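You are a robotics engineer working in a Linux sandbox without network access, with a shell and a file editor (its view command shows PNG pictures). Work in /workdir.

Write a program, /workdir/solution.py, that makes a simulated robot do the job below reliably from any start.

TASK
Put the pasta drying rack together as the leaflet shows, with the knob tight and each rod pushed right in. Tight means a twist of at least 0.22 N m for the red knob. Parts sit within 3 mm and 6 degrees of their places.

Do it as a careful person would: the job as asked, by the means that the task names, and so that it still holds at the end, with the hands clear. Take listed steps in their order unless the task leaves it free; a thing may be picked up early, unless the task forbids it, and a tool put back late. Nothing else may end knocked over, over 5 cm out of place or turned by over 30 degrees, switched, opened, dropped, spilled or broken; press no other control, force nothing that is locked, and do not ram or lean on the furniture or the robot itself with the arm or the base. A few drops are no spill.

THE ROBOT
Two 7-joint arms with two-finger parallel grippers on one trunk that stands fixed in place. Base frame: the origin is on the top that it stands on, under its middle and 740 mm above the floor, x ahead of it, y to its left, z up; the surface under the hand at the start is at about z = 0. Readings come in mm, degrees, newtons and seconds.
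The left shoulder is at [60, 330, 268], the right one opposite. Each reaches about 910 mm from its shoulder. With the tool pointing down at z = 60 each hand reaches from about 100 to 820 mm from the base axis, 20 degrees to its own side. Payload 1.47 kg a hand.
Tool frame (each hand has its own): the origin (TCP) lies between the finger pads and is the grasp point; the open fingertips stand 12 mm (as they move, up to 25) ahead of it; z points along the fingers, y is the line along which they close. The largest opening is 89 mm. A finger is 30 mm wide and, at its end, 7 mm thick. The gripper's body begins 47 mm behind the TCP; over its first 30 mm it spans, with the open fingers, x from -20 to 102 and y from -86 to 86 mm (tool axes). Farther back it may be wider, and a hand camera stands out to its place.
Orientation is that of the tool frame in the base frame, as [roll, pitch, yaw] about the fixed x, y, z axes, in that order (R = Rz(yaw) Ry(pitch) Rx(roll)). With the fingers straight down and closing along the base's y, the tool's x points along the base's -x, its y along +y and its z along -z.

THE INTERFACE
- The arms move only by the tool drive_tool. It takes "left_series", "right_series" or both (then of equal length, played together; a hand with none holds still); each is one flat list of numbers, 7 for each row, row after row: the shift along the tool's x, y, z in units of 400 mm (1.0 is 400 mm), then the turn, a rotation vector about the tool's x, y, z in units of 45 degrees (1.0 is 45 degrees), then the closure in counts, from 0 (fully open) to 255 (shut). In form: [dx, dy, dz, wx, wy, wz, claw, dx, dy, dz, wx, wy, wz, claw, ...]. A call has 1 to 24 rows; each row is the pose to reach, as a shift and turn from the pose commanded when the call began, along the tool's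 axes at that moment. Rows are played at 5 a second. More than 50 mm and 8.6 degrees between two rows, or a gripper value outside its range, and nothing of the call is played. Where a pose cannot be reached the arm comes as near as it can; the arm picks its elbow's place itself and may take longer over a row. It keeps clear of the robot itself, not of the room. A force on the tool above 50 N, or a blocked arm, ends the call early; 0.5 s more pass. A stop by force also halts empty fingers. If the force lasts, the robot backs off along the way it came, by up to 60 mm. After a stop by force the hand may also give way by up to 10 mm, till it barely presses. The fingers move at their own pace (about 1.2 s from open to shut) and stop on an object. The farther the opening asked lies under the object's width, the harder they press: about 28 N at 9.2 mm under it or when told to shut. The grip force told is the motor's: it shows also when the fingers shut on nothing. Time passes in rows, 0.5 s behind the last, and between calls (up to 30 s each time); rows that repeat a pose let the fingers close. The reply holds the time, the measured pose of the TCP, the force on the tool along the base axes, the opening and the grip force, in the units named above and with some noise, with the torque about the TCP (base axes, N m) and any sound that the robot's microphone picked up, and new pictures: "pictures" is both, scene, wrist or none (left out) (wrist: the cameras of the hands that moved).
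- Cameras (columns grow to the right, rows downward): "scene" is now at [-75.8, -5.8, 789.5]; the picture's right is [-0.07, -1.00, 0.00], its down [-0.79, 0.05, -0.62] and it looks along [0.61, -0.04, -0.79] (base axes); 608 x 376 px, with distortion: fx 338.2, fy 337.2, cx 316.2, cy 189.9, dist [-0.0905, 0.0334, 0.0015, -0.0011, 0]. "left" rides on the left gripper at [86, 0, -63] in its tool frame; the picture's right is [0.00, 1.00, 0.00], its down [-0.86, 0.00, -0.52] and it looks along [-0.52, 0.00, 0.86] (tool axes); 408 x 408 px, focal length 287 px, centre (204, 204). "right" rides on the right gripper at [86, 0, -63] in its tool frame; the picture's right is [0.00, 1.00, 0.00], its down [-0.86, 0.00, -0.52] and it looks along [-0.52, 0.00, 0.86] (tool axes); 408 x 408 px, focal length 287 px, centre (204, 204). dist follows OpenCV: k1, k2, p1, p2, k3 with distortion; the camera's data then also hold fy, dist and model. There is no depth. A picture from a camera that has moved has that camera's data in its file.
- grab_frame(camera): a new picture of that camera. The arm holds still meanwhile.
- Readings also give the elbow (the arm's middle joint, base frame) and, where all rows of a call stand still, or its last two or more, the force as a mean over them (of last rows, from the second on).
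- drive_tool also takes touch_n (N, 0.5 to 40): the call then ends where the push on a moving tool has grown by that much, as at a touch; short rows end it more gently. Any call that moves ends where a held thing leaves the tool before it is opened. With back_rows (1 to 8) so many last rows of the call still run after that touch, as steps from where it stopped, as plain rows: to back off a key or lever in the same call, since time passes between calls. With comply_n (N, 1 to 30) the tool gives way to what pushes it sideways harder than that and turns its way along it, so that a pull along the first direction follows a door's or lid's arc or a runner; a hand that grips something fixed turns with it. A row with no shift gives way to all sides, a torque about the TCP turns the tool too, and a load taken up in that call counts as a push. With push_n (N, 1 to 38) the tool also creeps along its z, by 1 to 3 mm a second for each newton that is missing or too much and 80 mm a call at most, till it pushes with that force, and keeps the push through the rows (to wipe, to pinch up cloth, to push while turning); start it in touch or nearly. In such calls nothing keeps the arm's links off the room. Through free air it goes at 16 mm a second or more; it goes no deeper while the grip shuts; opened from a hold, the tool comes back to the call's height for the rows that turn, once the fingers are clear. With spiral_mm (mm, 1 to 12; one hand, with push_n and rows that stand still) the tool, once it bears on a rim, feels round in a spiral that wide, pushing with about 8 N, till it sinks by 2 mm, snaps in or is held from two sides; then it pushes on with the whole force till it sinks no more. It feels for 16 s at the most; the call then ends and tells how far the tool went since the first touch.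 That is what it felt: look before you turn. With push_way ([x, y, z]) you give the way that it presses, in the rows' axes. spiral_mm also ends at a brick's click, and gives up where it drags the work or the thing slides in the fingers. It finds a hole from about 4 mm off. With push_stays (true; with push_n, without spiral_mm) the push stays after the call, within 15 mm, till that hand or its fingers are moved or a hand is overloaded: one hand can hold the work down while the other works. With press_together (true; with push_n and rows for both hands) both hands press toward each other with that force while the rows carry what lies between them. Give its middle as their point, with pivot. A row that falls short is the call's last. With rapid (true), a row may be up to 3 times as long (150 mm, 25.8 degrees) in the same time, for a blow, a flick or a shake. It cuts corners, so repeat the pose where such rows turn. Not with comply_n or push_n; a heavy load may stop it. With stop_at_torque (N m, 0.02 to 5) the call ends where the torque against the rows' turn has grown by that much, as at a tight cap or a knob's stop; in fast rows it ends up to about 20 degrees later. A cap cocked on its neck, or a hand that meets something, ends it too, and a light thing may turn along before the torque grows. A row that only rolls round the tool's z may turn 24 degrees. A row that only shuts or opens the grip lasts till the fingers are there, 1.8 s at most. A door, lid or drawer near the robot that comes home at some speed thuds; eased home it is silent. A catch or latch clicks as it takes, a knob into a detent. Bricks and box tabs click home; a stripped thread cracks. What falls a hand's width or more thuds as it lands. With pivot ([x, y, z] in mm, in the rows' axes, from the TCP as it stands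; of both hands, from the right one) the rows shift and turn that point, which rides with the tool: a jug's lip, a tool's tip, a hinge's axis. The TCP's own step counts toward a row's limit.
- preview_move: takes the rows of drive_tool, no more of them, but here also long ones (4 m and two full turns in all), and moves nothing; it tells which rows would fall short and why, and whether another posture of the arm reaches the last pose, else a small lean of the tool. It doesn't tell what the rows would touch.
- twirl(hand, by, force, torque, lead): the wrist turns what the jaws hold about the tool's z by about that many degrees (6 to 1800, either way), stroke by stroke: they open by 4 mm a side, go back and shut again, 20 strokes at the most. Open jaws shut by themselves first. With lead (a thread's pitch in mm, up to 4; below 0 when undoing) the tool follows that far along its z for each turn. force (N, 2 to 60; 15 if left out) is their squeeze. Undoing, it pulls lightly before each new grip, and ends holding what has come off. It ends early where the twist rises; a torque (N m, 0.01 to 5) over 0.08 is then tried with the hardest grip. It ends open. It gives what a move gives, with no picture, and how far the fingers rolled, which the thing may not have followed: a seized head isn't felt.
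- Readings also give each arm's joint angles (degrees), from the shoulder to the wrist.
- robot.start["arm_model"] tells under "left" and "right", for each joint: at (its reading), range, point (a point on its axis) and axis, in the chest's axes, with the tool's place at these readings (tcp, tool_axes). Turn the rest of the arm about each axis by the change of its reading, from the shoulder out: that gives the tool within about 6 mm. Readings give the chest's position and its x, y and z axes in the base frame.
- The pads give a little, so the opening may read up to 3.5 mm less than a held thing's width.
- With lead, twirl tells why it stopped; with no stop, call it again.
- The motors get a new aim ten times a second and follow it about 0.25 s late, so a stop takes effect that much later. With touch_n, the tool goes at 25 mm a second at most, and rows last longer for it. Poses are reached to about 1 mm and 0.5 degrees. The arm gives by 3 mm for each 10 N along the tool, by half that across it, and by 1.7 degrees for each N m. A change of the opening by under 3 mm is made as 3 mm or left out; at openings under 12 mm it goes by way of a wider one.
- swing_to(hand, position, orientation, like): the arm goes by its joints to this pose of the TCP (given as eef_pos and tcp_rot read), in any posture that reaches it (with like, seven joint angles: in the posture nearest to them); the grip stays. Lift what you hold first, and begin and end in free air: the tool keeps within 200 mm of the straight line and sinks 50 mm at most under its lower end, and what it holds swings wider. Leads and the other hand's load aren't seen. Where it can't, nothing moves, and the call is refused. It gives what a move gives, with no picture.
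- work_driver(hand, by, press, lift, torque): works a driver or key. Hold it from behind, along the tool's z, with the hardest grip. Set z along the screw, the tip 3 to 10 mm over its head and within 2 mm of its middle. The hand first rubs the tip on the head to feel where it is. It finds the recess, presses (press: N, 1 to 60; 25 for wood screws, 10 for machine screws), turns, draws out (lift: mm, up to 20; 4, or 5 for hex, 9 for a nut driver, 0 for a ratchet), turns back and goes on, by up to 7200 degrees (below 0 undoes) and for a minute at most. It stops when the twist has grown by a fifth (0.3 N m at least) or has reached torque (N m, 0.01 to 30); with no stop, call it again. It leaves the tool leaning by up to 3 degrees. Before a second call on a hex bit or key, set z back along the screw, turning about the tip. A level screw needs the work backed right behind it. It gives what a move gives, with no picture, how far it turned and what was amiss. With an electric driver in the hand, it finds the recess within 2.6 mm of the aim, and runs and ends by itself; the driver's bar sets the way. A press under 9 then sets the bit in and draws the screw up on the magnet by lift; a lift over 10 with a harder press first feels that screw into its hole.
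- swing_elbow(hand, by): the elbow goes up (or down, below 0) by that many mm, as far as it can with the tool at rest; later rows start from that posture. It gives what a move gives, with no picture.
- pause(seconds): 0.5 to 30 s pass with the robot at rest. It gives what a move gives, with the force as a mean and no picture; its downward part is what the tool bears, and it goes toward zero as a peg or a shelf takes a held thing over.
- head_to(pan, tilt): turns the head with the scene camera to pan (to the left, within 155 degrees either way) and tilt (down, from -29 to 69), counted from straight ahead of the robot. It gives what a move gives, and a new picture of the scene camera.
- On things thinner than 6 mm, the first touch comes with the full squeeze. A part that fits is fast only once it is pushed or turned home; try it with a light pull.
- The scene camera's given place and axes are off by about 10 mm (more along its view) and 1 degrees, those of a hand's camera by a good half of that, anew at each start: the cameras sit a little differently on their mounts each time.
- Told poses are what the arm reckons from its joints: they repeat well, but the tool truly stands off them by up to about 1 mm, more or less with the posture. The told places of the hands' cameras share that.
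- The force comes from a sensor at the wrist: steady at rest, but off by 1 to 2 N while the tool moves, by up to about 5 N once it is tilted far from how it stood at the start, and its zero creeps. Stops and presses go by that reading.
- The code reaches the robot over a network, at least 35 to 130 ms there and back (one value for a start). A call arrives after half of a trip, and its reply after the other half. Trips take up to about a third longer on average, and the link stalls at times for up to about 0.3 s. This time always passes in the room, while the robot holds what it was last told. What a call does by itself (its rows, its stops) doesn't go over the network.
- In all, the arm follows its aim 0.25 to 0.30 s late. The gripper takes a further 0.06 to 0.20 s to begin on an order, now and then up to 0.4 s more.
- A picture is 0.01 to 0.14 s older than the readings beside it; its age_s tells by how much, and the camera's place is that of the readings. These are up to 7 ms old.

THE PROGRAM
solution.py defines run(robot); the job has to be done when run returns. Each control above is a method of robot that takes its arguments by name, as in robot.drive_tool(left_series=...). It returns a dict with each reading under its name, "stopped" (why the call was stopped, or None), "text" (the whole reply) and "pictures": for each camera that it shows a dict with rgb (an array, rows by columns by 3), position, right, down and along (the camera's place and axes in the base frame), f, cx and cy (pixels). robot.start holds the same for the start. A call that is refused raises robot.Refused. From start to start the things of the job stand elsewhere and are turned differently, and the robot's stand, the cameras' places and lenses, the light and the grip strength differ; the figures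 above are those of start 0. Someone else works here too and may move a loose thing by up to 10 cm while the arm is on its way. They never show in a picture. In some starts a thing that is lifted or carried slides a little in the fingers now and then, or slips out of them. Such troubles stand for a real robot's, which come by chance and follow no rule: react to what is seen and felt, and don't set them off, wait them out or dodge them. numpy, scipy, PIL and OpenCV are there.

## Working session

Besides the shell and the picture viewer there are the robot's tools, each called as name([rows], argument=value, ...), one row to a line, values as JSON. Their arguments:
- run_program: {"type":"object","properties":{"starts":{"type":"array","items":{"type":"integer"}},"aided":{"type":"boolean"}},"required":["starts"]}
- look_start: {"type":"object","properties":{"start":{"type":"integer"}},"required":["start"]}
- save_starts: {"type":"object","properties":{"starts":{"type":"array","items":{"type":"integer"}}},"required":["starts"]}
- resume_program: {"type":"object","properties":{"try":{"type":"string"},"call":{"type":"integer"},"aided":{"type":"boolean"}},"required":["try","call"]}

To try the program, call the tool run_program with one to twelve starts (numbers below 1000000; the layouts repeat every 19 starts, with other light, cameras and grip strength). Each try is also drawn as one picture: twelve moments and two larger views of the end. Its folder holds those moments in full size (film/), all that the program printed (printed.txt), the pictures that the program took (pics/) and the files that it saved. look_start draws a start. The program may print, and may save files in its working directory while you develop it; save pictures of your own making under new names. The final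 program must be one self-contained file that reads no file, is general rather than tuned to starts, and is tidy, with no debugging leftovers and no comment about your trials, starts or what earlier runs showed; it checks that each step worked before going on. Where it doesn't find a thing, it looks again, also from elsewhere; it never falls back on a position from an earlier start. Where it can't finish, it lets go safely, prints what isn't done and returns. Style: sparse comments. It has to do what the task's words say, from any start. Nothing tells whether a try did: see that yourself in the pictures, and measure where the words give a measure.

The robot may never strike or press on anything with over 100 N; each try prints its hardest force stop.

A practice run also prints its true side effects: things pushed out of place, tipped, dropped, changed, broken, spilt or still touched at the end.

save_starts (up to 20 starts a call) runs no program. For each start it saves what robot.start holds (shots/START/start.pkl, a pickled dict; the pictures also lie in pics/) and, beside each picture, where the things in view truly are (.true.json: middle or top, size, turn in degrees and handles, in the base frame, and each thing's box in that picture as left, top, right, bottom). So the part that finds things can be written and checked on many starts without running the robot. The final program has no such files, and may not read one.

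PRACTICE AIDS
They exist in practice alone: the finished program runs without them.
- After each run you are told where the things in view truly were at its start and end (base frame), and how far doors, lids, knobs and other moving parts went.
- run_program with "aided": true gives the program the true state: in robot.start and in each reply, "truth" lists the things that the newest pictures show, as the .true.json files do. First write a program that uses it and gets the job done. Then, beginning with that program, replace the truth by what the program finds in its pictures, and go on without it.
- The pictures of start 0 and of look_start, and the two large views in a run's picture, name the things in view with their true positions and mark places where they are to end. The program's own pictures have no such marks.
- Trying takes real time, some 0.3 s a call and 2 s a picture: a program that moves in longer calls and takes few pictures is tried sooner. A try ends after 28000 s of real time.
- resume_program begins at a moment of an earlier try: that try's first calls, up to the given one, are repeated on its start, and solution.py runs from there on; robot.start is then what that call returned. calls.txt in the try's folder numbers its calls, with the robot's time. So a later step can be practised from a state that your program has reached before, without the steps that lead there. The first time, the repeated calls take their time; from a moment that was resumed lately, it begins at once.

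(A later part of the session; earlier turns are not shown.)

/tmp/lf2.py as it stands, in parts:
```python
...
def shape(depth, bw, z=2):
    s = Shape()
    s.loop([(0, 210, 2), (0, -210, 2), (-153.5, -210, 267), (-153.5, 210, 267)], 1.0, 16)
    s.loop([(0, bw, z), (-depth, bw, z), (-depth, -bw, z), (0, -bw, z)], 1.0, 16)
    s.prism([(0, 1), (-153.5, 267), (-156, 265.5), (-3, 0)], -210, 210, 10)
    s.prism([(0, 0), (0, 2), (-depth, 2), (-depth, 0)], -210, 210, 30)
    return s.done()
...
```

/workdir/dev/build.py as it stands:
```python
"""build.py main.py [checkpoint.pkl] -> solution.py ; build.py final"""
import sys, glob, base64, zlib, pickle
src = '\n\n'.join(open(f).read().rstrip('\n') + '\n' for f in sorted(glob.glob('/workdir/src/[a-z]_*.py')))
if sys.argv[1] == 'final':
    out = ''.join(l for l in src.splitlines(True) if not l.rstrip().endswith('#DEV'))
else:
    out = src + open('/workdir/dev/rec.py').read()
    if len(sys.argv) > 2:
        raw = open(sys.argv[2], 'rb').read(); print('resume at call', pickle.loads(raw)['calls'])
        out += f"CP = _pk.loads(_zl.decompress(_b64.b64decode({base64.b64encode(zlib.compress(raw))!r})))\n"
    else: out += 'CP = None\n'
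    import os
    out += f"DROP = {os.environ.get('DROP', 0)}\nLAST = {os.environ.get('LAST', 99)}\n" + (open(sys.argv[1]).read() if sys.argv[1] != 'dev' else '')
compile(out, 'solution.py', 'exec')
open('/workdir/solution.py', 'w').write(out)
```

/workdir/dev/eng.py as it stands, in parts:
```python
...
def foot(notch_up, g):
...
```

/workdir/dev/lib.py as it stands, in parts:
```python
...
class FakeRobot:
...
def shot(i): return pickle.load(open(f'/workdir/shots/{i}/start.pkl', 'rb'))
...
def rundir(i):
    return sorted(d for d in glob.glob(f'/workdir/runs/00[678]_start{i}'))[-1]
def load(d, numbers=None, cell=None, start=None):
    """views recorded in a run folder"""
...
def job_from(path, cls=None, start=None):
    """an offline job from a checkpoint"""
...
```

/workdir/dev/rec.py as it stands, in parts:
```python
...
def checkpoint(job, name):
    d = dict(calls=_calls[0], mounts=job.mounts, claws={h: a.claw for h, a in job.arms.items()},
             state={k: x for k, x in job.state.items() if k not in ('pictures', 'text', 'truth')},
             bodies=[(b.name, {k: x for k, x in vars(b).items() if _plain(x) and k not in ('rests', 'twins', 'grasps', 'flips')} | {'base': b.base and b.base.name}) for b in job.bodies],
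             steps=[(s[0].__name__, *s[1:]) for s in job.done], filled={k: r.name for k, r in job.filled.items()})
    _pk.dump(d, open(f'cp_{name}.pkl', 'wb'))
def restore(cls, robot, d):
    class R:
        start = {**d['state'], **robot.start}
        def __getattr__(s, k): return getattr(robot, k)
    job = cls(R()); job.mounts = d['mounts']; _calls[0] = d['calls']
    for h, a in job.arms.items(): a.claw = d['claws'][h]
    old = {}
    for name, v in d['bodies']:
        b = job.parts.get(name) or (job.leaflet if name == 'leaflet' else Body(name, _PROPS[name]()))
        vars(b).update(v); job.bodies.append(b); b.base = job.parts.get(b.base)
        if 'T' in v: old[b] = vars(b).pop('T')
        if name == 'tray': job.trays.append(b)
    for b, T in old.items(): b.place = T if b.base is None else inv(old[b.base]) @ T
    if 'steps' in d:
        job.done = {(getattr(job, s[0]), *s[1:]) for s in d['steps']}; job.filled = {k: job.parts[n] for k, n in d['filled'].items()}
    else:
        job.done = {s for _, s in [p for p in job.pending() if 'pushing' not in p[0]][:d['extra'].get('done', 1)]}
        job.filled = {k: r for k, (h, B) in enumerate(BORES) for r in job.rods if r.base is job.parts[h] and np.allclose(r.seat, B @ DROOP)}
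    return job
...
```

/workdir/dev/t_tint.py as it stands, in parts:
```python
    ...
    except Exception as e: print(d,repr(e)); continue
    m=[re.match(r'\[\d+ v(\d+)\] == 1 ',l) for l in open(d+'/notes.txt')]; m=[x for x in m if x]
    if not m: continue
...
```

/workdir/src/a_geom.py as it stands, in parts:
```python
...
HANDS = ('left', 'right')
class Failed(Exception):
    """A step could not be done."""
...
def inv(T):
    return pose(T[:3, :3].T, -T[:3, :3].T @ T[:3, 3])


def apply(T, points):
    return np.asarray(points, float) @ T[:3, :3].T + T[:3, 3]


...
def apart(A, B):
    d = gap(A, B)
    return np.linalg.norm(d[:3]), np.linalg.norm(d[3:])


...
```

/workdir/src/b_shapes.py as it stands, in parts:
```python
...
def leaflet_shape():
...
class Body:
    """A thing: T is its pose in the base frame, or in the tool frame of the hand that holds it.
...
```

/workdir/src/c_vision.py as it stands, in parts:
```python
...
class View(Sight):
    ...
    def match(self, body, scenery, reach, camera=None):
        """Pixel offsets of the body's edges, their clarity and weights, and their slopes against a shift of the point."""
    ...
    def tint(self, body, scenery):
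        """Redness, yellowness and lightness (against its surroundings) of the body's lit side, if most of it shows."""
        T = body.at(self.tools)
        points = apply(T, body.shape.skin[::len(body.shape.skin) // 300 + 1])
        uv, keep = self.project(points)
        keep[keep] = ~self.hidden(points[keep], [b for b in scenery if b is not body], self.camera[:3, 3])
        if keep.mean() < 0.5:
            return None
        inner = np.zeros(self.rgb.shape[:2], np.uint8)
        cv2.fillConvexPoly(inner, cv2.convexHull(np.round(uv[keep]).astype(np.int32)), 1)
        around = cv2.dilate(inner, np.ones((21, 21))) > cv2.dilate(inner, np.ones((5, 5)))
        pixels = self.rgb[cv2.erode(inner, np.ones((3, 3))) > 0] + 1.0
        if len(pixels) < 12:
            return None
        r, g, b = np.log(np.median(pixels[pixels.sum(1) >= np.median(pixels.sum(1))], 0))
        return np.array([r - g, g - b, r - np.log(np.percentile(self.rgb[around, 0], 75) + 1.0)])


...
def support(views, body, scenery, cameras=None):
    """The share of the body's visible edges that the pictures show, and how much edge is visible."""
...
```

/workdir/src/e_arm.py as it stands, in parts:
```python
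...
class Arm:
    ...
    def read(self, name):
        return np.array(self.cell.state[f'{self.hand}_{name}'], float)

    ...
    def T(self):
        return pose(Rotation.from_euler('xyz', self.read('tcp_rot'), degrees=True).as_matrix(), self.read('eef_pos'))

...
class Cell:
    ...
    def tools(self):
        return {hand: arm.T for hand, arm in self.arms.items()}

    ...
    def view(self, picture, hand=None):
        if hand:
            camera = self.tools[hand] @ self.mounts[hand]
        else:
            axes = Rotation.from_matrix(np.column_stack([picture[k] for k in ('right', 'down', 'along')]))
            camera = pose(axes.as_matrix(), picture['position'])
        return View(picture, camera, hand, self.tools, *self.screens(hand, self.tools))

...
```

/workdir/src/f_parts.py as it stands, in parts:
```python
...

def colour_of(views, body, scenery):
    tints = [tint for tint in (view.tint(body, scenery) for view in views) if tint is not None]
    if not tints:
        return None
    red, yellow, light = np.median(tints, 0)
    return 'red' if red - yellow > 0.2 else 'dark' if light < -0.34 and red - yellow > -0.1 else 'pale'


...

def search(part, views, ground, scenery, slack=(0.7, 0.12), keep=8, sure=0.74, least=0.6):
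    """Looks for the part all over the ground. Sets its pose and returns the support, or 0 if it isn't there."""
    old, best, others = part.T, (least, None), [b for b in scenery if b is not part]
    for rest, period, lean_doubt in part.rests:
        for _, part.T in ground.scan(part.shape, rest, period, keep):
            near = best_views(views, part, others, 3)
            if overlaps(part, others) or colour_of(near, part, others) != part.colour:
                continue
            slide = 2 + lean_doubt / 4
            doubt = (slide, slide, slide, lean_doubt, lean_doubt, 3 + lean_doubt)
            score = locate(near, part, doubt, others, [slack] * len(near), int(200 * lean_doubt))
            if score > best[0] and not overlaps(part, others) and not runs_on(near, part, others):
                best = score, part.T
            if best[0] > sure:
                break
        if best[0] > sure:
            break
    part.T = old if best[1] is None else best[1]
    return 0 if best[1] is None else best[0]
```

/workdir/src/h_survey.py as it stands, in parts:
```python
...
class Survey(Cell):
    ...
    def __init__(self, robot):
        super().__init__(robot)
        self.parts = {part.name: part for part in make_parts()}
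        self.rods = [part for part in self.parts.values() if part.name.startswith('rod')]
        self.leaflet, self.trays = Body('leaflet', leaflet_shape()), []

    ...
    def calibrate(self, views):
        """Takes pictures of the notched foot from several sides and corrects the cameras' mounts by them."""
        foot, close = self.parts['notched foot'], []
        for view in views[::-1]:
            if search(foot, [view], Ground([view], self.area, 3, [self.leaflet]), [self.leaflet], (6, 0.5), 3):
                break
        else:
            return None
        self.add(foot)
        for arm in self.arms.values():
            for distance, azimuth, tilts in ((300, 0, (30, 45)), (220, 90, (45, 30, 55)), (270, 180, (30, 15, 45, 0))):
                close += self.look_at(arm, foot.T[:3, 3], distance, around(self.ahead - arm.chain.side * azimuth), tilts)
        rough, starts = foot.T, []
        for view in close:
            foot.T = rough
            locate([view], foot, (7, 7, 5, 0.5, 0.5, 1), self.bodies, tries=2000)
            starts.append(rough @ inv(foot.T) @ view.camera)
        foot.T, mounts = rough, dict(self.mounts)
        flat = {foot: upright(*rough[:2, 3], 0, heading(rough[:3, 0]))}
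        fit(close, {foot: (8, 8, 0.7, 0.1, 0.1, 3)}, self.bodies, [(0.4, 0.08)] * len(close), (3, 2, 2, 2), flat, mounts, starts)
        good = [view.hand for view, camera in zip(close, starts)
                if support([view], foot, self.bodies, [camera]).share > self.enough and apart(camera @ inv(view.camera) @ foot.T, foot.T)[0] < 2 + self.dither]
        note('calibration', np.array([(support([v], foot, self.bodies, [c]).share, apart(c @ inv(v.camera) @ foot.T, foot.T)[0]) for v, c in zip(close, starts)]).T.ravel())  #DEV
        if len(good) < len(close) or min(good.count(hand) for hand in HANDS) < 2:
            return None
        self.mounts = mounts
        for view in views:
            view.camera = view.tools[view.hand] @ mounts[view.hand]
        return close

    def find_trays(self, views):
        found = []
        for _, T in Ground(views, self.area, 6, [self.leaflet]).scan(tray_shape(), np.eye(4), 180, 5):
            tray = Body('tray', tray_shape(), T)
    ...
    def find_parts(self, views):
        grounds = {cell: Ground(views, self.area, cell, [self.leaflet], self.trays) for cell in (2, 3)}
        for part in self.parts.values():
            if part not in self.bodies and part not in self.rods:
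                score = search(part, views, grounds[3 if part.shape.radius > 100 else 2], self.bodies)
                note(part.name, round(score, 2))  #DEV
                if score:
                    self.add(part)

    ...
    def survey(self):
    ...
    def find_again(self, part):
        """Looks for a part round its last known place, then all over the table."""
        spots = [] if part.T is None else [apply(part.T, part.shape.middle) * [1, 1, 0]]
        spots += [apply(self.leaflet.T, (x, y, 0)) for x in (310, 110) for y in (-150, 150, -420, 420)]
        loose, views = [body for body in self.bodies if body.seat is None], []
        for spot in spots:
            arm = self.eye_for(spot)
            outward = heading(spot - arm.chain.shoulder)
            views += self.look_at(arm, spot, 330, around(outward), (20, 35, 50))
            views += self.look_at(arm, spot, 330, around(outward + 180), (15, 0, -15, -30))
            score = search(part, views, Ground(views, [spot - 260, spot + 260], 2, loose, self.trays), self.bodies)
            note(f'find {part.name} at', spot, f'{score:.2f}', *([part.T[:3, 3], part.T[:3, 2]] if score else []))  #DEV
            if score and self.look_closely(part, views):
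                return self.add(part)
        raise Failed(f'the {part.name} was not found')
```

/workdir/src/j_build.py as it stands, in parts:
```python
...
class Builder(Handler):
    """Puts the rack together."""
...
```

```bash
cd /workdir; sed -n 110,420p src/e_arm.py
```

```text
        q = self.chain.solve(routes[number, 0], q, 14, True)[0]
        track, free = np.zeros((len(q), 0, 7)), np.full(len(q), 50.0)
        for k in range(routes.shape[1]):
            q, good = self.chain.solve(routes[number, k], q, 14)
            good &= self.chain.slack(q) > 7
            if good.any():
                free[good] = np.minimum(free[good], clearance(q[good]))
            good &= free > margin
            track = np.concatenate([track, q[:, None]], 1)[good]
            q, number, free = q[good], number[good], free[good]
            if not good.any():
                return []
        strain = self.chain.strain(track.reshape(-1, 7)).reshape(len(q), -1).max(1)
        costs = costs + self.cell.rng.uniform(0, self.cell.dither, len(routes))
        cost = costs[number] + strain + 6 / (free - margin + 3)
        wrist = routes[number, 0] @ [0, 0, -200, 1]
        cost += np.maximum(80 - self.chain.side * wrist[:, 1], 0) / 60
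        cost += travel * np.linalg.norm((track[:, 0] - self.q) * JOINT_WEIGHT, axis=1) / 150
        return [(cost[k], number[k], track[k]) for k in np.argsort(cost)]

    def path(self, goal, clearance, berth, effort):
        """Postures that lead to the goal by straight swings of the joints, or None. Grows a tree from each end."""
        ends = np.array([self.q, goal])
        end_room = clearance(ends)
        if end_room[1] < -2:
            return None

        def advance(a, b):
            centres = self.balls(np.linspace(a, b, 5))[0]
            q = np.linspace(a, b, int(np.linalg.norm(np.diff(centres, axis=0), axis=2).sum(0).max() / 10) + 3)
            away = np.linalg.norm((q[:, None] - ends) * JOINT_WEIGHT, axis=2)
            need = np.minimum((end_room - 1.5 + 0.5 * away).min(1), berth)
            for k in range(0, len(q), 16):
                blocked = clearance(q[k:k + 16]) < need[k:k + 16]
                if blocked.any():
                    return q[max(k + blocked.argmax() - 3, 0)]
            return b

        rng, hints = np.random.default_rng(effort), [goal]
        for back, up in ((0, 80), (0, 160), (100, 40), (80, 240)):
            for q, T in zip(ends, self.chain.tcp(ends)):
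                raised, good = self.chain.solve(shift(*(back * unit((self.chain.shoulder - T[:3, 3]) * [1, 1, 0]) + up * EZ)) @ T, q)
                hints += list(raised[good])
        hints += self.trail[:-9:-1]
        trees = [[[ends[0]]], [[ends[1]]]]
        for n in range(effort):
            tips = np.array([way[-1] for tree in trees for way in tree])
            target = hints[n // 2] if n < 2 * len(hints) else tips[rng.integers(len(tips))] + rng.normal(size=7) * rng.uniform(5, 40)
            target = np.clip(target, self.chain.low + 5, self.chain.high - 5)
            for tree in trees[::(-1) ** n]:
                way = min(tree, key=lambda w: np.linalg.norm((w[-1] - target) * JOINT_WEIGHT))
                target = advance(way[-1], target)
                tree.append(way + [target])
            if np.array_equal(trees[0][-1][-1], trees[1][-1][-1]):
                way, short = trees[0][-1] + trees[1][-1][::-1], []
                while len(way) > 1:
                    way = way[next(k for k in range(len(way) - 1, 0, -1) if k == 1 or np.array_equal(advance(way[0], way[k]), way[k])):]
                    short.append(way[0])
                return short
        return None

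    # -------- moving

    def check_hold(self):
        part = self.load
        if part and abs(self.width - part.held_width + 1.5) > 4:
            part.T, part.hand = part.at(self.cell.tools), None
            raise self.cell.lose(part)

    def act(self, name, **arguments):
        """Makes a move. Returns why it stopped short, if it did."""
        stopped = self.cell.call(name, **arguments)['stopped']
        self.check_hold()
        return stopped

    def swing(self, goal):
        """One straight swing of the joints, halved where the tool would stray too far for a single call."""
        places = self.chain.tcp(np.linspace(self.q, goal, 9))[:, :3, 3]
        stray = np.linalg.norm(places - np.linspace(places[0], places[-1], 9), axis=1).max()
        if stray > 130 or places[:, 2].min() < min(places[0, 2], places[-1, 2]) - 30:
            self.swing((self.q + goal) / 2)
            return self.swing(goal)
        self.trail.append(self.q)
        T = self.chain.tcp(goal)[0]
        angles = Rotation.from_matrix(T[:3, :3]).as_euler('xyz', degrees=True)
        stopped = self.act('swing_to', hand=self.hand, position=T[:3, 3].tolist(), orientation=angles.tolist(), like=goal.tolist())
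        if stopped:
            raise Failed(f'the {self.hand} arm was stopped: {stopped}')

    def back_off(self):
        """Draws the tool straight out of a narrow place, by the way that leaves it most room."""
        clearance, T = self.room(floor=TRAY_Z), self.T
        now = clearance(self.q[None])[0]
        if now > 22:
            return
        ways = [unit(EZ * up - T[:3, 2] * back) * length for length in (40, 80, 120) for up, back in ((1, 0), (1, 1), (0, 1))]
        q, good = self.chain.solve(np.array([shift(*(s * way)) @ T for way in ways for s in np.linspace(0.1, 1, 10)]), np.tile(self.q, (90, 1)))
        free = np.where(good, clearance(q), -99).reshape(len(ways), -1)
        worth = np.minimum(free[:, -1], 26) + 4 * np.minimum(free.min(1) - now + 1, 0) - np.linalg.norm(ways, axis=1) / 100
        if worth.max() > now:
            self.drive(shift(*ways[worth.argmax()]) @ T, 15)

    def edge_towards(self, goal):
        """Where a swing is refused: drives the tool a third of that way, as far as the arm stays clear."""
        clearance = self.room(floor=TRAY_Z)
        need = min(clearance(self.q[None])[0] - 1.5, 22)
        for T in self.chain.tcp(np.linspace(self.q, goal, 19)[1:7]):
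            q, good = self.chain.solve(T, self.q)
            if not good[0] or self.chain.slack(q)[0] < 7 or clearance(q)[0] < need or self.drive(T):
                break

    def detour(self, goal):
        """A toll for the length and the height of the way to the goal."""
        way = self.path(goal, self.room(floor=TRAY_Z), 22, 70)
        if way is None:
            return 12
        places = self.chain.tcp(np.concatenate([np.linspace(a, b, 8) for a, b in zip([self.q, *way], way)]))[:, :3, 3]
        return np.linalg.norm(np.diff(places, axis=0), axis=1) @ places[1:, 2] / 60000

    def follow(self, options, alone=False):
        """Swings to the start of the best option that there is a way to, and returns it. Alone, it may send the other arm away."""
        if options:
            if alone:
                self.make_room(options[0][2])
            self.back_off()
        if self.load:
            options = sorted(options[:5], key=lambda option: option[0] + self.detour(option[2][0])) + options[5:]
        for option, *search in [(o, 22, 70) for o in options[:4]] + [(o, 13, 500) for o in options[:1] + options[4:21:8]]:
            if alone:
                self.make_room(option[2])
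            way = self.path(option[2][0], self.room(floor=TRAY_Z), *search)
            if way is not None:
                try:
                    for q in way:
                        self.swing(q)
                    return option
                except self.cell.robot.Refused:
                    self.edge_towards(q)
        raise Failed(f'the {self.hand} arm finds no way')

    def go(self, poses, costs, margin=20.0, other=None):
        """Swings to the best of these tool poses."""
        return self.follow(self.postures([[T] for T in poses], costs, self.room(other=other), margin))

    def park(self):
        places = [self.chain.shoulder + (x, self.chain.side * y, z) for x, y, z in ((340, 90, 130), (380, 0, 200), (300, 170, 100))]
        if min(np.linalg.norm(self.T[:3, 3] - p) for p in places) > 20:
            poses = [from_above(*p, yaw) for p in places for yaw in range(0, 360, 45)]
            self.go(poses, np.arange(len(poses)) // 8)

    def make_room(self, track):
        """Parks the other arm if it stands near these postures."""
        if self.room(skip=self.cell.bodies, floor=-100)(track).min() < 30:
            self.other.park()

    def row(self, goal):
        d = gap(inv(self.T) @ goal, np.eye(4))
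        return np.r_[d[:3] / 400, d[3:] / 45]

    def series(self, rows):
        return {f'{self.hand}_series': [float(v) for row in rows for v in (*row, self.claw)]}

    def play(self, rows, **options):
        return self.act('drive_tool', **self.series(rows), **options)

    def drive(self, goal, step=25.0, turn_step=7.0, **options):
        """Moves the tool straight to the goal."""
        for _ in range(12):
            distance, angle = apart(goal, self.T)
            n = int(max(distance / step, angle / turn_step)) + 1
            stopped = self.play(np.linspace(0, self.row(goal), n + 1)[1:25], **options)
            if stopped or n <= 24:
                return stopped
        return 'it does not get there'

    def slide(self, way, step=25.0, **options):
        return self.drive(shift(*way) @ self.T, step, **options)

    def slide_clear(self, ways):
        """Slides the tool along one of the ways as far as it is clear. Earlier ways are preferred."""
        clearance = self.room(floor=TRAY_Z)
        need, q, steps = min(clearance(self.q[None])[0] - 1.5, 14), np.tile(self.q, (len(ways), 1)), np.zeros(len(ways))
        for k in range(25):
            q, good = self.chain.solve(np.array([shift(*way * (k + 1) / 25) @ self.T for way in ways]), q)
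            steps += (steps == k) & good & (self.chain.slack(q) > 10) & (clearance(q) > need)
        best = (steps - 3 * np.arange(len(ways))).argmax()
        self.slide(ways[best] * steps[best] / 25)

    def settle(self, goal, back, point=(0, 0, 0), within=0.3):
        """Brings a point of the tool exactly to its place at the goal.

        The arm ignores steps under a millimetre, so each try comes in afresh from the side `back`."""
        if apart(goal, self.T)[0] > 15 or apart(goal, self.T)[1] > 4:
            self.drive(goal, 12, 4)
        for _ in range(5):
            miss = apply(goal, point) - apply(self.T, point)
            if np.linalg.norm(np.cross(miss, back)) < within and abs(miss @ back) < 1 and apart(goal, self.T)[1] < 0.6:
                break
            self.play([self.row(shift(*3 * back) @ goal), self.row(goal)])

    def open_to(self, width):
        self.claw = int(round(np.clip(255 * (1 - width / OPEN), 0, 255)))
        self.play(np.zeros((2, 6)))

    def let_go(self, way=None):
        """Opens the fingers a little and draws them away, by default straight back."""
        part = self.load
        if part:
            part.T, part.hand = part.at(self.cell.tools), None
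        self.open_to(self.width + 14)
        self.slide(-50 * self.T[:3, 2] if way is None else way, 10, touch_n=8)


JOINT_WEIGHT = np.array([1.0, 1.3, 0.8, 1.0, 0.6, 0.6, 0.35])
# In plan: the head's mast, and a fence before the wall and the sideboard at the table's right end.
FENCE = [(x, y) for x in (-60, 0, 60) for y in (-50, 50)] + [
    p for ends in (((-300, -430), (-70, -430)), ((-30, -470), (-30, -690)), ((-30, -690), (420, -690))) for p in np.linspace(*ends, 14)]
FIXTURES = np.array([(x, y, z) for x, y in FENCE for z in range(0, 900, 30)], float)


class Cell:
    """The robot, its last readings and what is known of the things. Dither varies the arms' choices on a retry."""

    def __init__(self, robot):
        self.robot, self.state, self.bodies = robot, dict(robot.start), []
        self.arms = {hand: Arm(self, hand) for hand in HANDS}
        self.mounts = {hand: HAND_CAMERA for hand in HANDS}
        self.rng, self.dither = np.random.default_rng(0), 0.0

    def call(self, name, **arguments):
        reply = getattr(self.robot, name)(**arguments)
        self.state.update(reply)
        return reply

    @property
    def tools(self):
        return {hand: arm.T for hand, arm in self.arms.items()}

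    def lose(self, part):
        """Notes that the part has to be looked for, and gives the exception that says so."""
        self.bodies.remove(part)
        return Failed(f'the {part.name} is not where it should be')

    def slide_both(self, ways, step, **options):
        """Shifts both tools at once (arm: way)."""
        n = min(int(max(np.linalg.norm(way) for way in ways.values()) / step) + 1, 24)
        for arm, way in ways.items():
            options.update(arm.series(np.linspace(0, arm.row(shift(*way) @ arm.T), n + 1)[1:]))
        return self.call('drive_tool', **options)['stopped']

    def screens(self, hand, tools, links=True):
        """What of the robot may hide things from this hand's camera: fingers, and balls for the rest."""
        balls = []
        for arm in self.arms.values():
            if arm.hand != hand:
                gripper = gripper_balls(arm.width)
                centres, radii = arm.balls(arm.q, gripper[:0])
                balls += list(np.c_[centres[0], radii]) * links
                balls += [ball for ball in np.c_[apply(tools[arm.hand], gripper[:, :3]), gripper[:, 3]] if ball[3] > 17.5]
        return [(finger_shape(arm.width), tools[arm.hand]) for arm in self.arms.values()], balls

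    def view(self, picture, hand=None):
        if hand:
            camera = self.tools[hand] @ self.mounts[hand]
        else:
            axes = Rotation.from_matrix(np.column_stack([picture[k] for k in ('right', 'down', 'along')]))
            camera = pose(axes.as_matrix(), picture['position'])
        return View(picture, camera, hand, self.tools, *self.screens(hand, self.tools))

    def look(self, camera):
        picture = self.call('grab_frame', camera=camera)['pictures'][camera]
        return self.view(picture, camera if camera in HANDS else None)


def gaze(target, distance, azimuth, tilt, roll=0.0):
    """The tool pose whose camera looks at the target, heading along azimuth and tilted up from straight down."""
    camera = shift(*target) @ turn(EZ, azimuth) @ turn(EY, 180 - tilt) @ turn(EZ, 90 + roll) @ shift(z=-distance)
    return camera @ inv(HAND_CAMERA)


def from_above(x, y, z, yaw):
    """The tool pointing down, its camera looking towards the heading yaw."""
    return upright(x, y, z, yaw) @ turn(EY, 180)
```

```bash
cd /workdir; python3 - <<'E'
import re
def sub(f,a,b):
    s=open(f).read(); assert s.count(a)==1,(f,a,s.count(a)); open(f,'w').write(s.replace(a,b))
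sub('src/c_vision.py','''"""Redness, yellowness and lightness (against its surroundings) of the body's lit side, if most of it shows."""''',
'''"""Redness and lightness (against its surroundings) of the body's lit side, if most of it shows."""''')
sub('src/c_vision.py','return np.array([r - g, g - b, r - np.log','return np.array([r - 2 * g + b, r - np.log')
sub('src/f_parts.py','''def colour_of(views, body, scenery):
    tints = [tint for tint in (view.tint(body, scenery) for view in views) if tint is not None]
    if not tints:
        return None
    red, yellow, light = np.median(tints, 0)
    return 'red' if red - yellow > 0.2 else 'dark' if light < -0.34 and red - yellow > -0.1 else 'pale'
''','''def colour_of(views, body, scenery, casts):
    """Redness counts against each camera's cast, which is how red it shows pale wood."""
    tints = [(view.hand, view.tint(body, scenery)) for view in views]
    tints = [tint - (casts.get(hand, tint[0]), 0) for hand, tint in tints if tint is not None]
    if not tints:
        return None
    red, light = np.median(tints, 0)
    return 'red' if red > 0.36 else 'dark' if light - 1.5 * red < -0.52 else 'pale'
''')
sub('src/f_parts.py','def search(part, views, ground, scenery, slack','def search(part, views, ground, scenery, casts, slack')
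sub('src/f_parts.py','colour_of(near, part, others) !=','colour_of(near, part, others, casts) !=')
sub('src/h_survey.py','[self.leaflet]), [self.leaflet], (6, 0.5), 3)','[self.leaflet]), [self.leaflet], {}, (6, 0.5), 3)')
sub('src/h_survey.py','else 2], self.bodies)','else 2], self.bodies, self.casts)')
sub('src/h_survey.py','loose, self.trays), self.bodies)','loose, self.trays), self.bodies, self.casts)')
sub('src/h_survey.py',"self.leaflet, self.trays = Body('leaflet', leaflet_shape()), []","self.leaflet, self.trays, self.casts = Body('leaflet', leaflet_shape()), [], {}")
sub('src/h_survey.py','''        good = [view.hand for view, camera in zip(close, starts)
                if support([view], foot, self.bodies, [camera]).share > self.enough and apart(camera @ inv(view.camera) @ foot.T, foot.T)[0] < 2 + self.dither]
''','''        good = [view.hand for view, camera in zip(close, starts)
                if support([view], foot, self.bodies, [camera]).share > self.enough
                and apart(camera @ inv(view.camera) @ foot.T, foot.T)[0] < 2 + self.dither]
''')
sub('src/h_survey.py','''            view.camera = view.tools[view.hand] @ mounts[view.hand]
        return close
''','''            view.camera = view.tools[view.hand] @ mounts[view.hand]
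        for hand in HANDS:
            tints = [view.tint(foot, self.bodies) for view in close + views if view.hand == hand]
            self.casts[hand] = np.median([tint[0] for tint in tints if tint is not None] or [-0.13])
        return close
''')
sub('dev/rec.py',"d = dict(calls=_calls[0], mounts=job.mounts,","d = dict(calls=_calls[0], casts=job.casts, mounts=job.mounts,")
sub('dev/rec.py',"job.mounts = d['mounts'];","job.mounts = d['mounts']; job.casts = d.get('casts', dict.fromkeys(HANDS, -0.13));")
E
cat dev/dry.py | head -80; ls dev/t_*.py | xargs grep -l "find_parts"
```

```text
"""kinematic dry run with stubbed vision: dry.py layouts..."""
from lib import *
import lib, inspect as _i, traceback
VERB = os.environ.get("V"); lib._pk = pickle
class Dry:
    class Refused(Exception): pass
    def __init__(s, job): s.job = job; s.n = 0; s.swing = 0
    def setq(s, arm, q):
        T = arm.chain.tcp(q)[0]; st = s.job.state
        st[f'{arm.hand}_joint angles'] = list(q); st[f'{arm.hand}_eef_pos'] = T[:3, 3]; st[f'{arm.hand}_tcp_rot'] = Rotation.from_matrix(T[:3, :3]).as_euler('xyz', degrees=True)
    def swing_to(s, hand, position, orientation, like):
        s.n += 1; arm = s.job.arms[hand]; s.swing += np.abs(arm.q - like).max(); s.setq(arm, np.array(like)); return {'stopped': None}
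    def drive_tool(s, touch_n=None, **k):
        s.n += 1; fr = {f.function: f.frame.f_locals for f in _i.stack(0)}; stopped = None
        for hand, arm in s.job.arms.items():
            if f'{hand}_series' not in k: continue
            rows = np.reshape(k[f'{hand}_series'], (-1, 7)); T0, q = arm.T, arm.q
            assert len(rows) <= 24
            d = np.diff(np.r_[np.zeros((1, 7)), rows], axis=0); assert np.linalg.norm(d[:, :3], axis=1).max() * 400 <= 50 and np.linalg.norm(d[:, 3:6], axis=1).max() * 45 <= 8.6
            if touch_n and 'slide_both' in fr: rows = rows[:int(len(rows) * 0.55)]; stopped = 'touch'
            elif touch_n == 4 and 'insert' in fr and 'sinks' in fr: rows = rows[:int(len(rows) * 0.55)]; stopped = 'touch'
            elif touch_n == 3 and 'put_down' in fr: rows = rows[:int(len(rows) * 0.67)]; stopped = 'touch'
            for r in rows:
                q, ok = arm.chain.solve(T0 @ nudge(np.eye(4), np.r_[r[:3] * 400, r[3:6] * 45]), q); q = q[0]
                if not ok[0]: print('   short in', list(fr)[3:8]); break
            s.setq(arm, q); w = OPEN * (1 - rows[-1, 6] / 255)
            if rows[-1, 6] == 255:
                w = fr['take']['grasp'].width if 'take' in fr and 'goal' in fr['take'] else fr['take_hold']['hold'].width if 'hold' in fr.get('take_hold', {}) else 0 if 'press_home' in fr else arm.width
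            s.job.state[f'{hand}_width'] = w
        return {'stopped': stopped}
    def twirl(s, **k): return {'stopped': 'rose to the torque'}
lib.locate = lambda *a, **k: 0.8
lib.fit = lambda views, doubts, *a, **k: {b: Support(0.8, 50) for b in doubts}
lib.support = lambda *a: Support(0.8, 50)
import types
Cell.look = lambda self, hand: types.SimpleNamespace(camera=np.eye(4))
lib.hunt = lambda views, body, *a, **k: [body.T]
KEEP = ('take', ' watch', 'site', ' carried') if not os.environ.get('ALL') else ('',)
lib.note = lambda *a: print('  ', *a) if VERB and a[0].startswith(KEEP) else None
def begin(job, name):
    if VERB: print('==', name, job.robot.n, f'{time.process_time():.0f}')
    job.now = name
    if not job.dither:
        lib._calls[0] = job.robot.n; os.makedirs(f'/tmp/dry/start{job.layout}', exist_ok=True); os.chdir(f'/tmp/dry/start{job.layout}'); lib.checkpoint(job, f'{len(job.done):02d}')
def mishap_note(job):
    e = sys.exc_info()[1]; print('   MISHAP', job.now, repr(e), ' < '.join(f.name for f in traceback.extract_tb(e.__traceback__)[::-1]), flush=True)
lib.begin, lib.mishap_note = begin, mishap_note
lib.pressed = lib.true_rods = lambda *a: None
Builder.find_again = lambda self, part: self.add(part)
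def dry(i, step=1):
    job = job_from(f'/workdir/dev/cache/start{i}/cp_01.pkl' if step == 1 else f'/tmp/dry/start{i}/cp_{step:02d}.pkl'); job.robot = Dry(job); job.layout = i
    for a in job.arms.values(): job.robot.setq(a, a.q)
    return job
if __name__ == '__main__':
  for arg in sys.argv[1:]:
    job = dry(*map(int, arg.split(':'))); i = job.layout; t0 = time.process_time()
    try: job.build()
    except Failed as e: print('   FAILED', e)
    job.clear_away()
    print(i, 'left', len(job.pending()), 'calls', job.robot.n, 'swing', int(job.robot.swing), f'cpu {time.process_time() - t0:.0f} rss {__import__("resource").getrusage(0).ru_maxrss >> 10}', 'site', job.rack[0].T[:2, 3], f'{heading(job.rack[0].T[:3, 0]):.0f}', flush=True)
```

```bash
cd /workdir/dev; cat > t_survey.py <<'E'
"""t_survey.py run spoil... : replays a recorded survey with spoiled pictures"""
from lib import *
import lib, re
notes=[]; lib.note=lambda *a:notes.append(' '.join(map(str,a)))
rng=np.random.default_rng(0)
def gain(g): return lambda x:x*np.array(g)
SPOIL=dict(none=lambda x:x, cyan=gain((.68,1,1.15)), red=gain((1.3,.88,.85)), green=gain((.82,1.2,.82)), magenta=gain((1.15,.78,1.15)), blue=gain((.8,.95,1.45)), yellow=gain((1.1,1.05,.6)),
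  dim=lambda x:x*.45+rng.normal(size=x.shape)*2.5, bright=gain((1.6,)*3), blur=lambda x:cv2.GaussianBlur(x,(0,0),1.1)+rng.normal(size=x.shape)*2, noisy=lambda x:x+rng.normal(size=x.shape)*8,
  haze=lambda x:x*.6+70+rng.normal(size=x.shape)*2)
def replay(d,spoil,hands=('left','right',None)):
    recs=[pickle.load(open(f,'rb')) for f in sorted(glob.glob(d+'/v*.pkl'))[:24]]
    n=[re.match(r'\[\d+ v(\d+)\] == 1 ',l) for l in open(d+'/notes.txt')]; recs=recs[:int([x for x in n if x][0][1])]
    ref=job_from(d+'/cp_01.pkl'); job=Builder(FakeRobot(shot(int(d.split('start')[-1])%19)))
    def nxt():
        if not recs: raise Failed('out of views')
        r=recs.pop(0); p=dict(r['picture'])
        if r['hand'] in hands: p['rgb']=np.clip(SPOIL[spoil](np.asarray(p['rgb']).astype(np.float32)),0,255).astype(np.uint8)
        job.state.update(r['state']); return p,r['hand']
    job.call=lambda name,**k:{'pictures':{'scene':nxt()[0]}}
    job.look_at=lambda arm,*a:[job.view(*nxt())] if recs and recs[0]['hand']==arm.hand else []
    notes.clear()
    try: job.survey()
    except Failed as e: print(d[14:],spoil,'FAILED',e,notes[-2:]); return
    bad=[]
    for name,p in job.parts.items():
        r=ref.parts[name]
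        if p not in job.bodies: bad.append(name+' missing')
        elif r.T is None: bad.append(f'{name} new {p.T[:3,3]}')
        else:
            e=np.linalg.norm(apply(p.T,p.shape.middle)-apply(r.T,r.shape.middle))
            if e>2.5: bad.append(f'{name} {e:.0f}')
    print(d[14:],spoil,'casts',np.array(list(job.casts.values())),'trays',len(job.trays),'scores',' '.join(x.split()[-1] for x in notes if re.match(r'(arched|post|pale|dark|collar|washer|knob)',x)),bad,flush=True)
if __name__=='__main__':
    for d in sorted(glob.glob('/workdir/runs/'+sys.argv[1])):
        for s in sys.argv[2:]: replay(d,s)
E
export OMP_NUM_THREADS=1; time (python3 t_survey.py 049_start96 none & python3 t_survey.py 049_start95 none cyan red green magenta blue yellow & wait)
```

```text
049_start96 none casts [-0.18 -0.31] trays 2 scores 0.81 0.74 0.7 0.79 0.87 0.77 0.77 ['pale hub 120', 'dark hub new [ 553.33 -275.63    9.52]']
049_start95 none casts [-0.16 -0.14] trays 2 scores 0.83 0.73 0.77 0.78 0.83 0.73 0.74 []
049_start95 cyan casts [-0.41 -0.39] trays 2 scores 0.82 0.73 0.77 0.77 0.82 0.73 0.73 []
049_start95 red casts [0.18 0.21] trays 2 scores 0.83 0.69 0.78 0.78 0.84 0.74 0.74 []
049_start95 green casts [-0.92 -0.91] trays 2 scores 0.83 0.71 0.76 0.77 0.84 0.73 0.72 []
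049_start95 magenta casts [0.61 0.62] trays 2 scores 0.83 0.73 0.78 0.78 0.84 0.73 0.74 []
049_start95 blue casts [0.1 0.1] trays 2 scores 0.81 0.74 0.77 0.76 0.8 0.73 0.74 []
049_start95 yellow casts [-0.68 -0.65] trays 2 scores 0.83 0.71 0.76 0.76 0.85 0.73 0.71 []
real	4m58.894s
user	5m37.465s
sys	0m5.691s
```

```bash
cd /workdir/dev; export OMP_NUM_THREADS=1; time (python3 t_survey.py 049_start91 dim bright blur noisy haze green magenta > /tmp/o1 & python3 t_survey.py 048_start82 dim bright blur noisy haze green magenta >/tmp/o2 & wait); cut -c1-330 /tmp/o1 /tmp/o2
```

```text
049_start91 dim casts [-0.1  -0.07] trays 2 scores 0.87 0.76 0.79 0.8 0.84 0.79 0.79 []
049_start91 bright casts [-0.16 -0.09] trays 2 scores 0.9 0.75 0.81 0.84 0.84 0.8 0.8 []
049_start91 blur casts [-0.11 -0.09] trays 2 scores 0.83 0.66 0.73 0.77 0.81 0.76 0.74 ['dark hub 12']
049_start91 noisy casts [-0.11 -0.08] trays 2 scores 0.87 0.77 0.8 0.84 0.84 0.78 0.79 []
049_start91 haze casts [-0.04 -0.02] trays 2 scores 0.82 0.72 0.75 0 0 0.77 0 ['pale hub 141', 'dark hub missing', 'collar missing', 'knob missing']
049_start91 green casts [-0.88 -0.85] trays 2 scores 0.89 0.75 0.8 0.83 0.86 0.8 0.8 []
049_start91 magenta casts [0.67 0.69] trays 2 scores 0.9 0.76 0.8 0.84 0.86 0.81 0.8 []
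048_start82 dim casts [-0.05 -0.07] trays 2 scores 0.84 0.78 0.7 0.77 0.88 0.8 0.82 ['rod 1 3', 'rod 2 3']
048_start82 bright casts [-0.21 -0.15] trays 2 scores 0.85 0.77 0.7 0.79 0.88 0.81 0.84 ['rod 2 3']
048_start82 blur casts [-0.03 -0.08] trays 2 scores 0.77 0.7 0 0.71 0.85 0.68 0.8 ['pale hub missing', 'rod 2 4']
048_start82 noisy casts [-0.03 -0.07] trays 2 scores 0.82 0.77 0.71 0.8 0.86 0.78 0.82 ['rod 1 3', 'rod 2 3']
048_start82 haze casts [ 0.01 -0.01] trays 2 scores 0.79 0.75 0.76 0 0 0.76 0 ['pale hub 110', 'dark hub missing', 'collar missing', 'knob missing', 'rod 2 3']
048_start82 green casts [-0.8  -0.84] trays 2 scores 0.85 0.79 0.71 0.8 0.88 0.79 0.86 ['rod 2 3']
048_start82 magenta casts [0.73 0.7 ] trays 2 scores 0.86 0.8 0.69 0.78 0.88 0.81 0.84 ['rod 2 3']
real	4m2.997s
user	7m49.815s
sys	0m4.915s
```

```bash
cd /workdir; mkdir -p bak/ctx14a && cp src/*.py bak/ctx14a/; cd dev; export OMP_NUM_THREADS=1; (python3 dry.py 13 & python3 dry.py 5 & wait) 2>&1 | tail -6; cd ..; python3 dev/build.py dev; python3 -c "import ast;ast.parse(open('solution.py').read())"; grep -n "^DROP\|^LAST\|^CP" solution.py | cut -c1-80
```

```text
5 left 0 calls 402 swing 7548 cpu 98 rss 135 site [523.82  18.66] 138
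13 left 0 calls 409 swing 8872 cpu 110 rss 143 site [503.65  -9.64] 90
2476:CP = None
2477:DROP = 0
2478:LAST = 99
```

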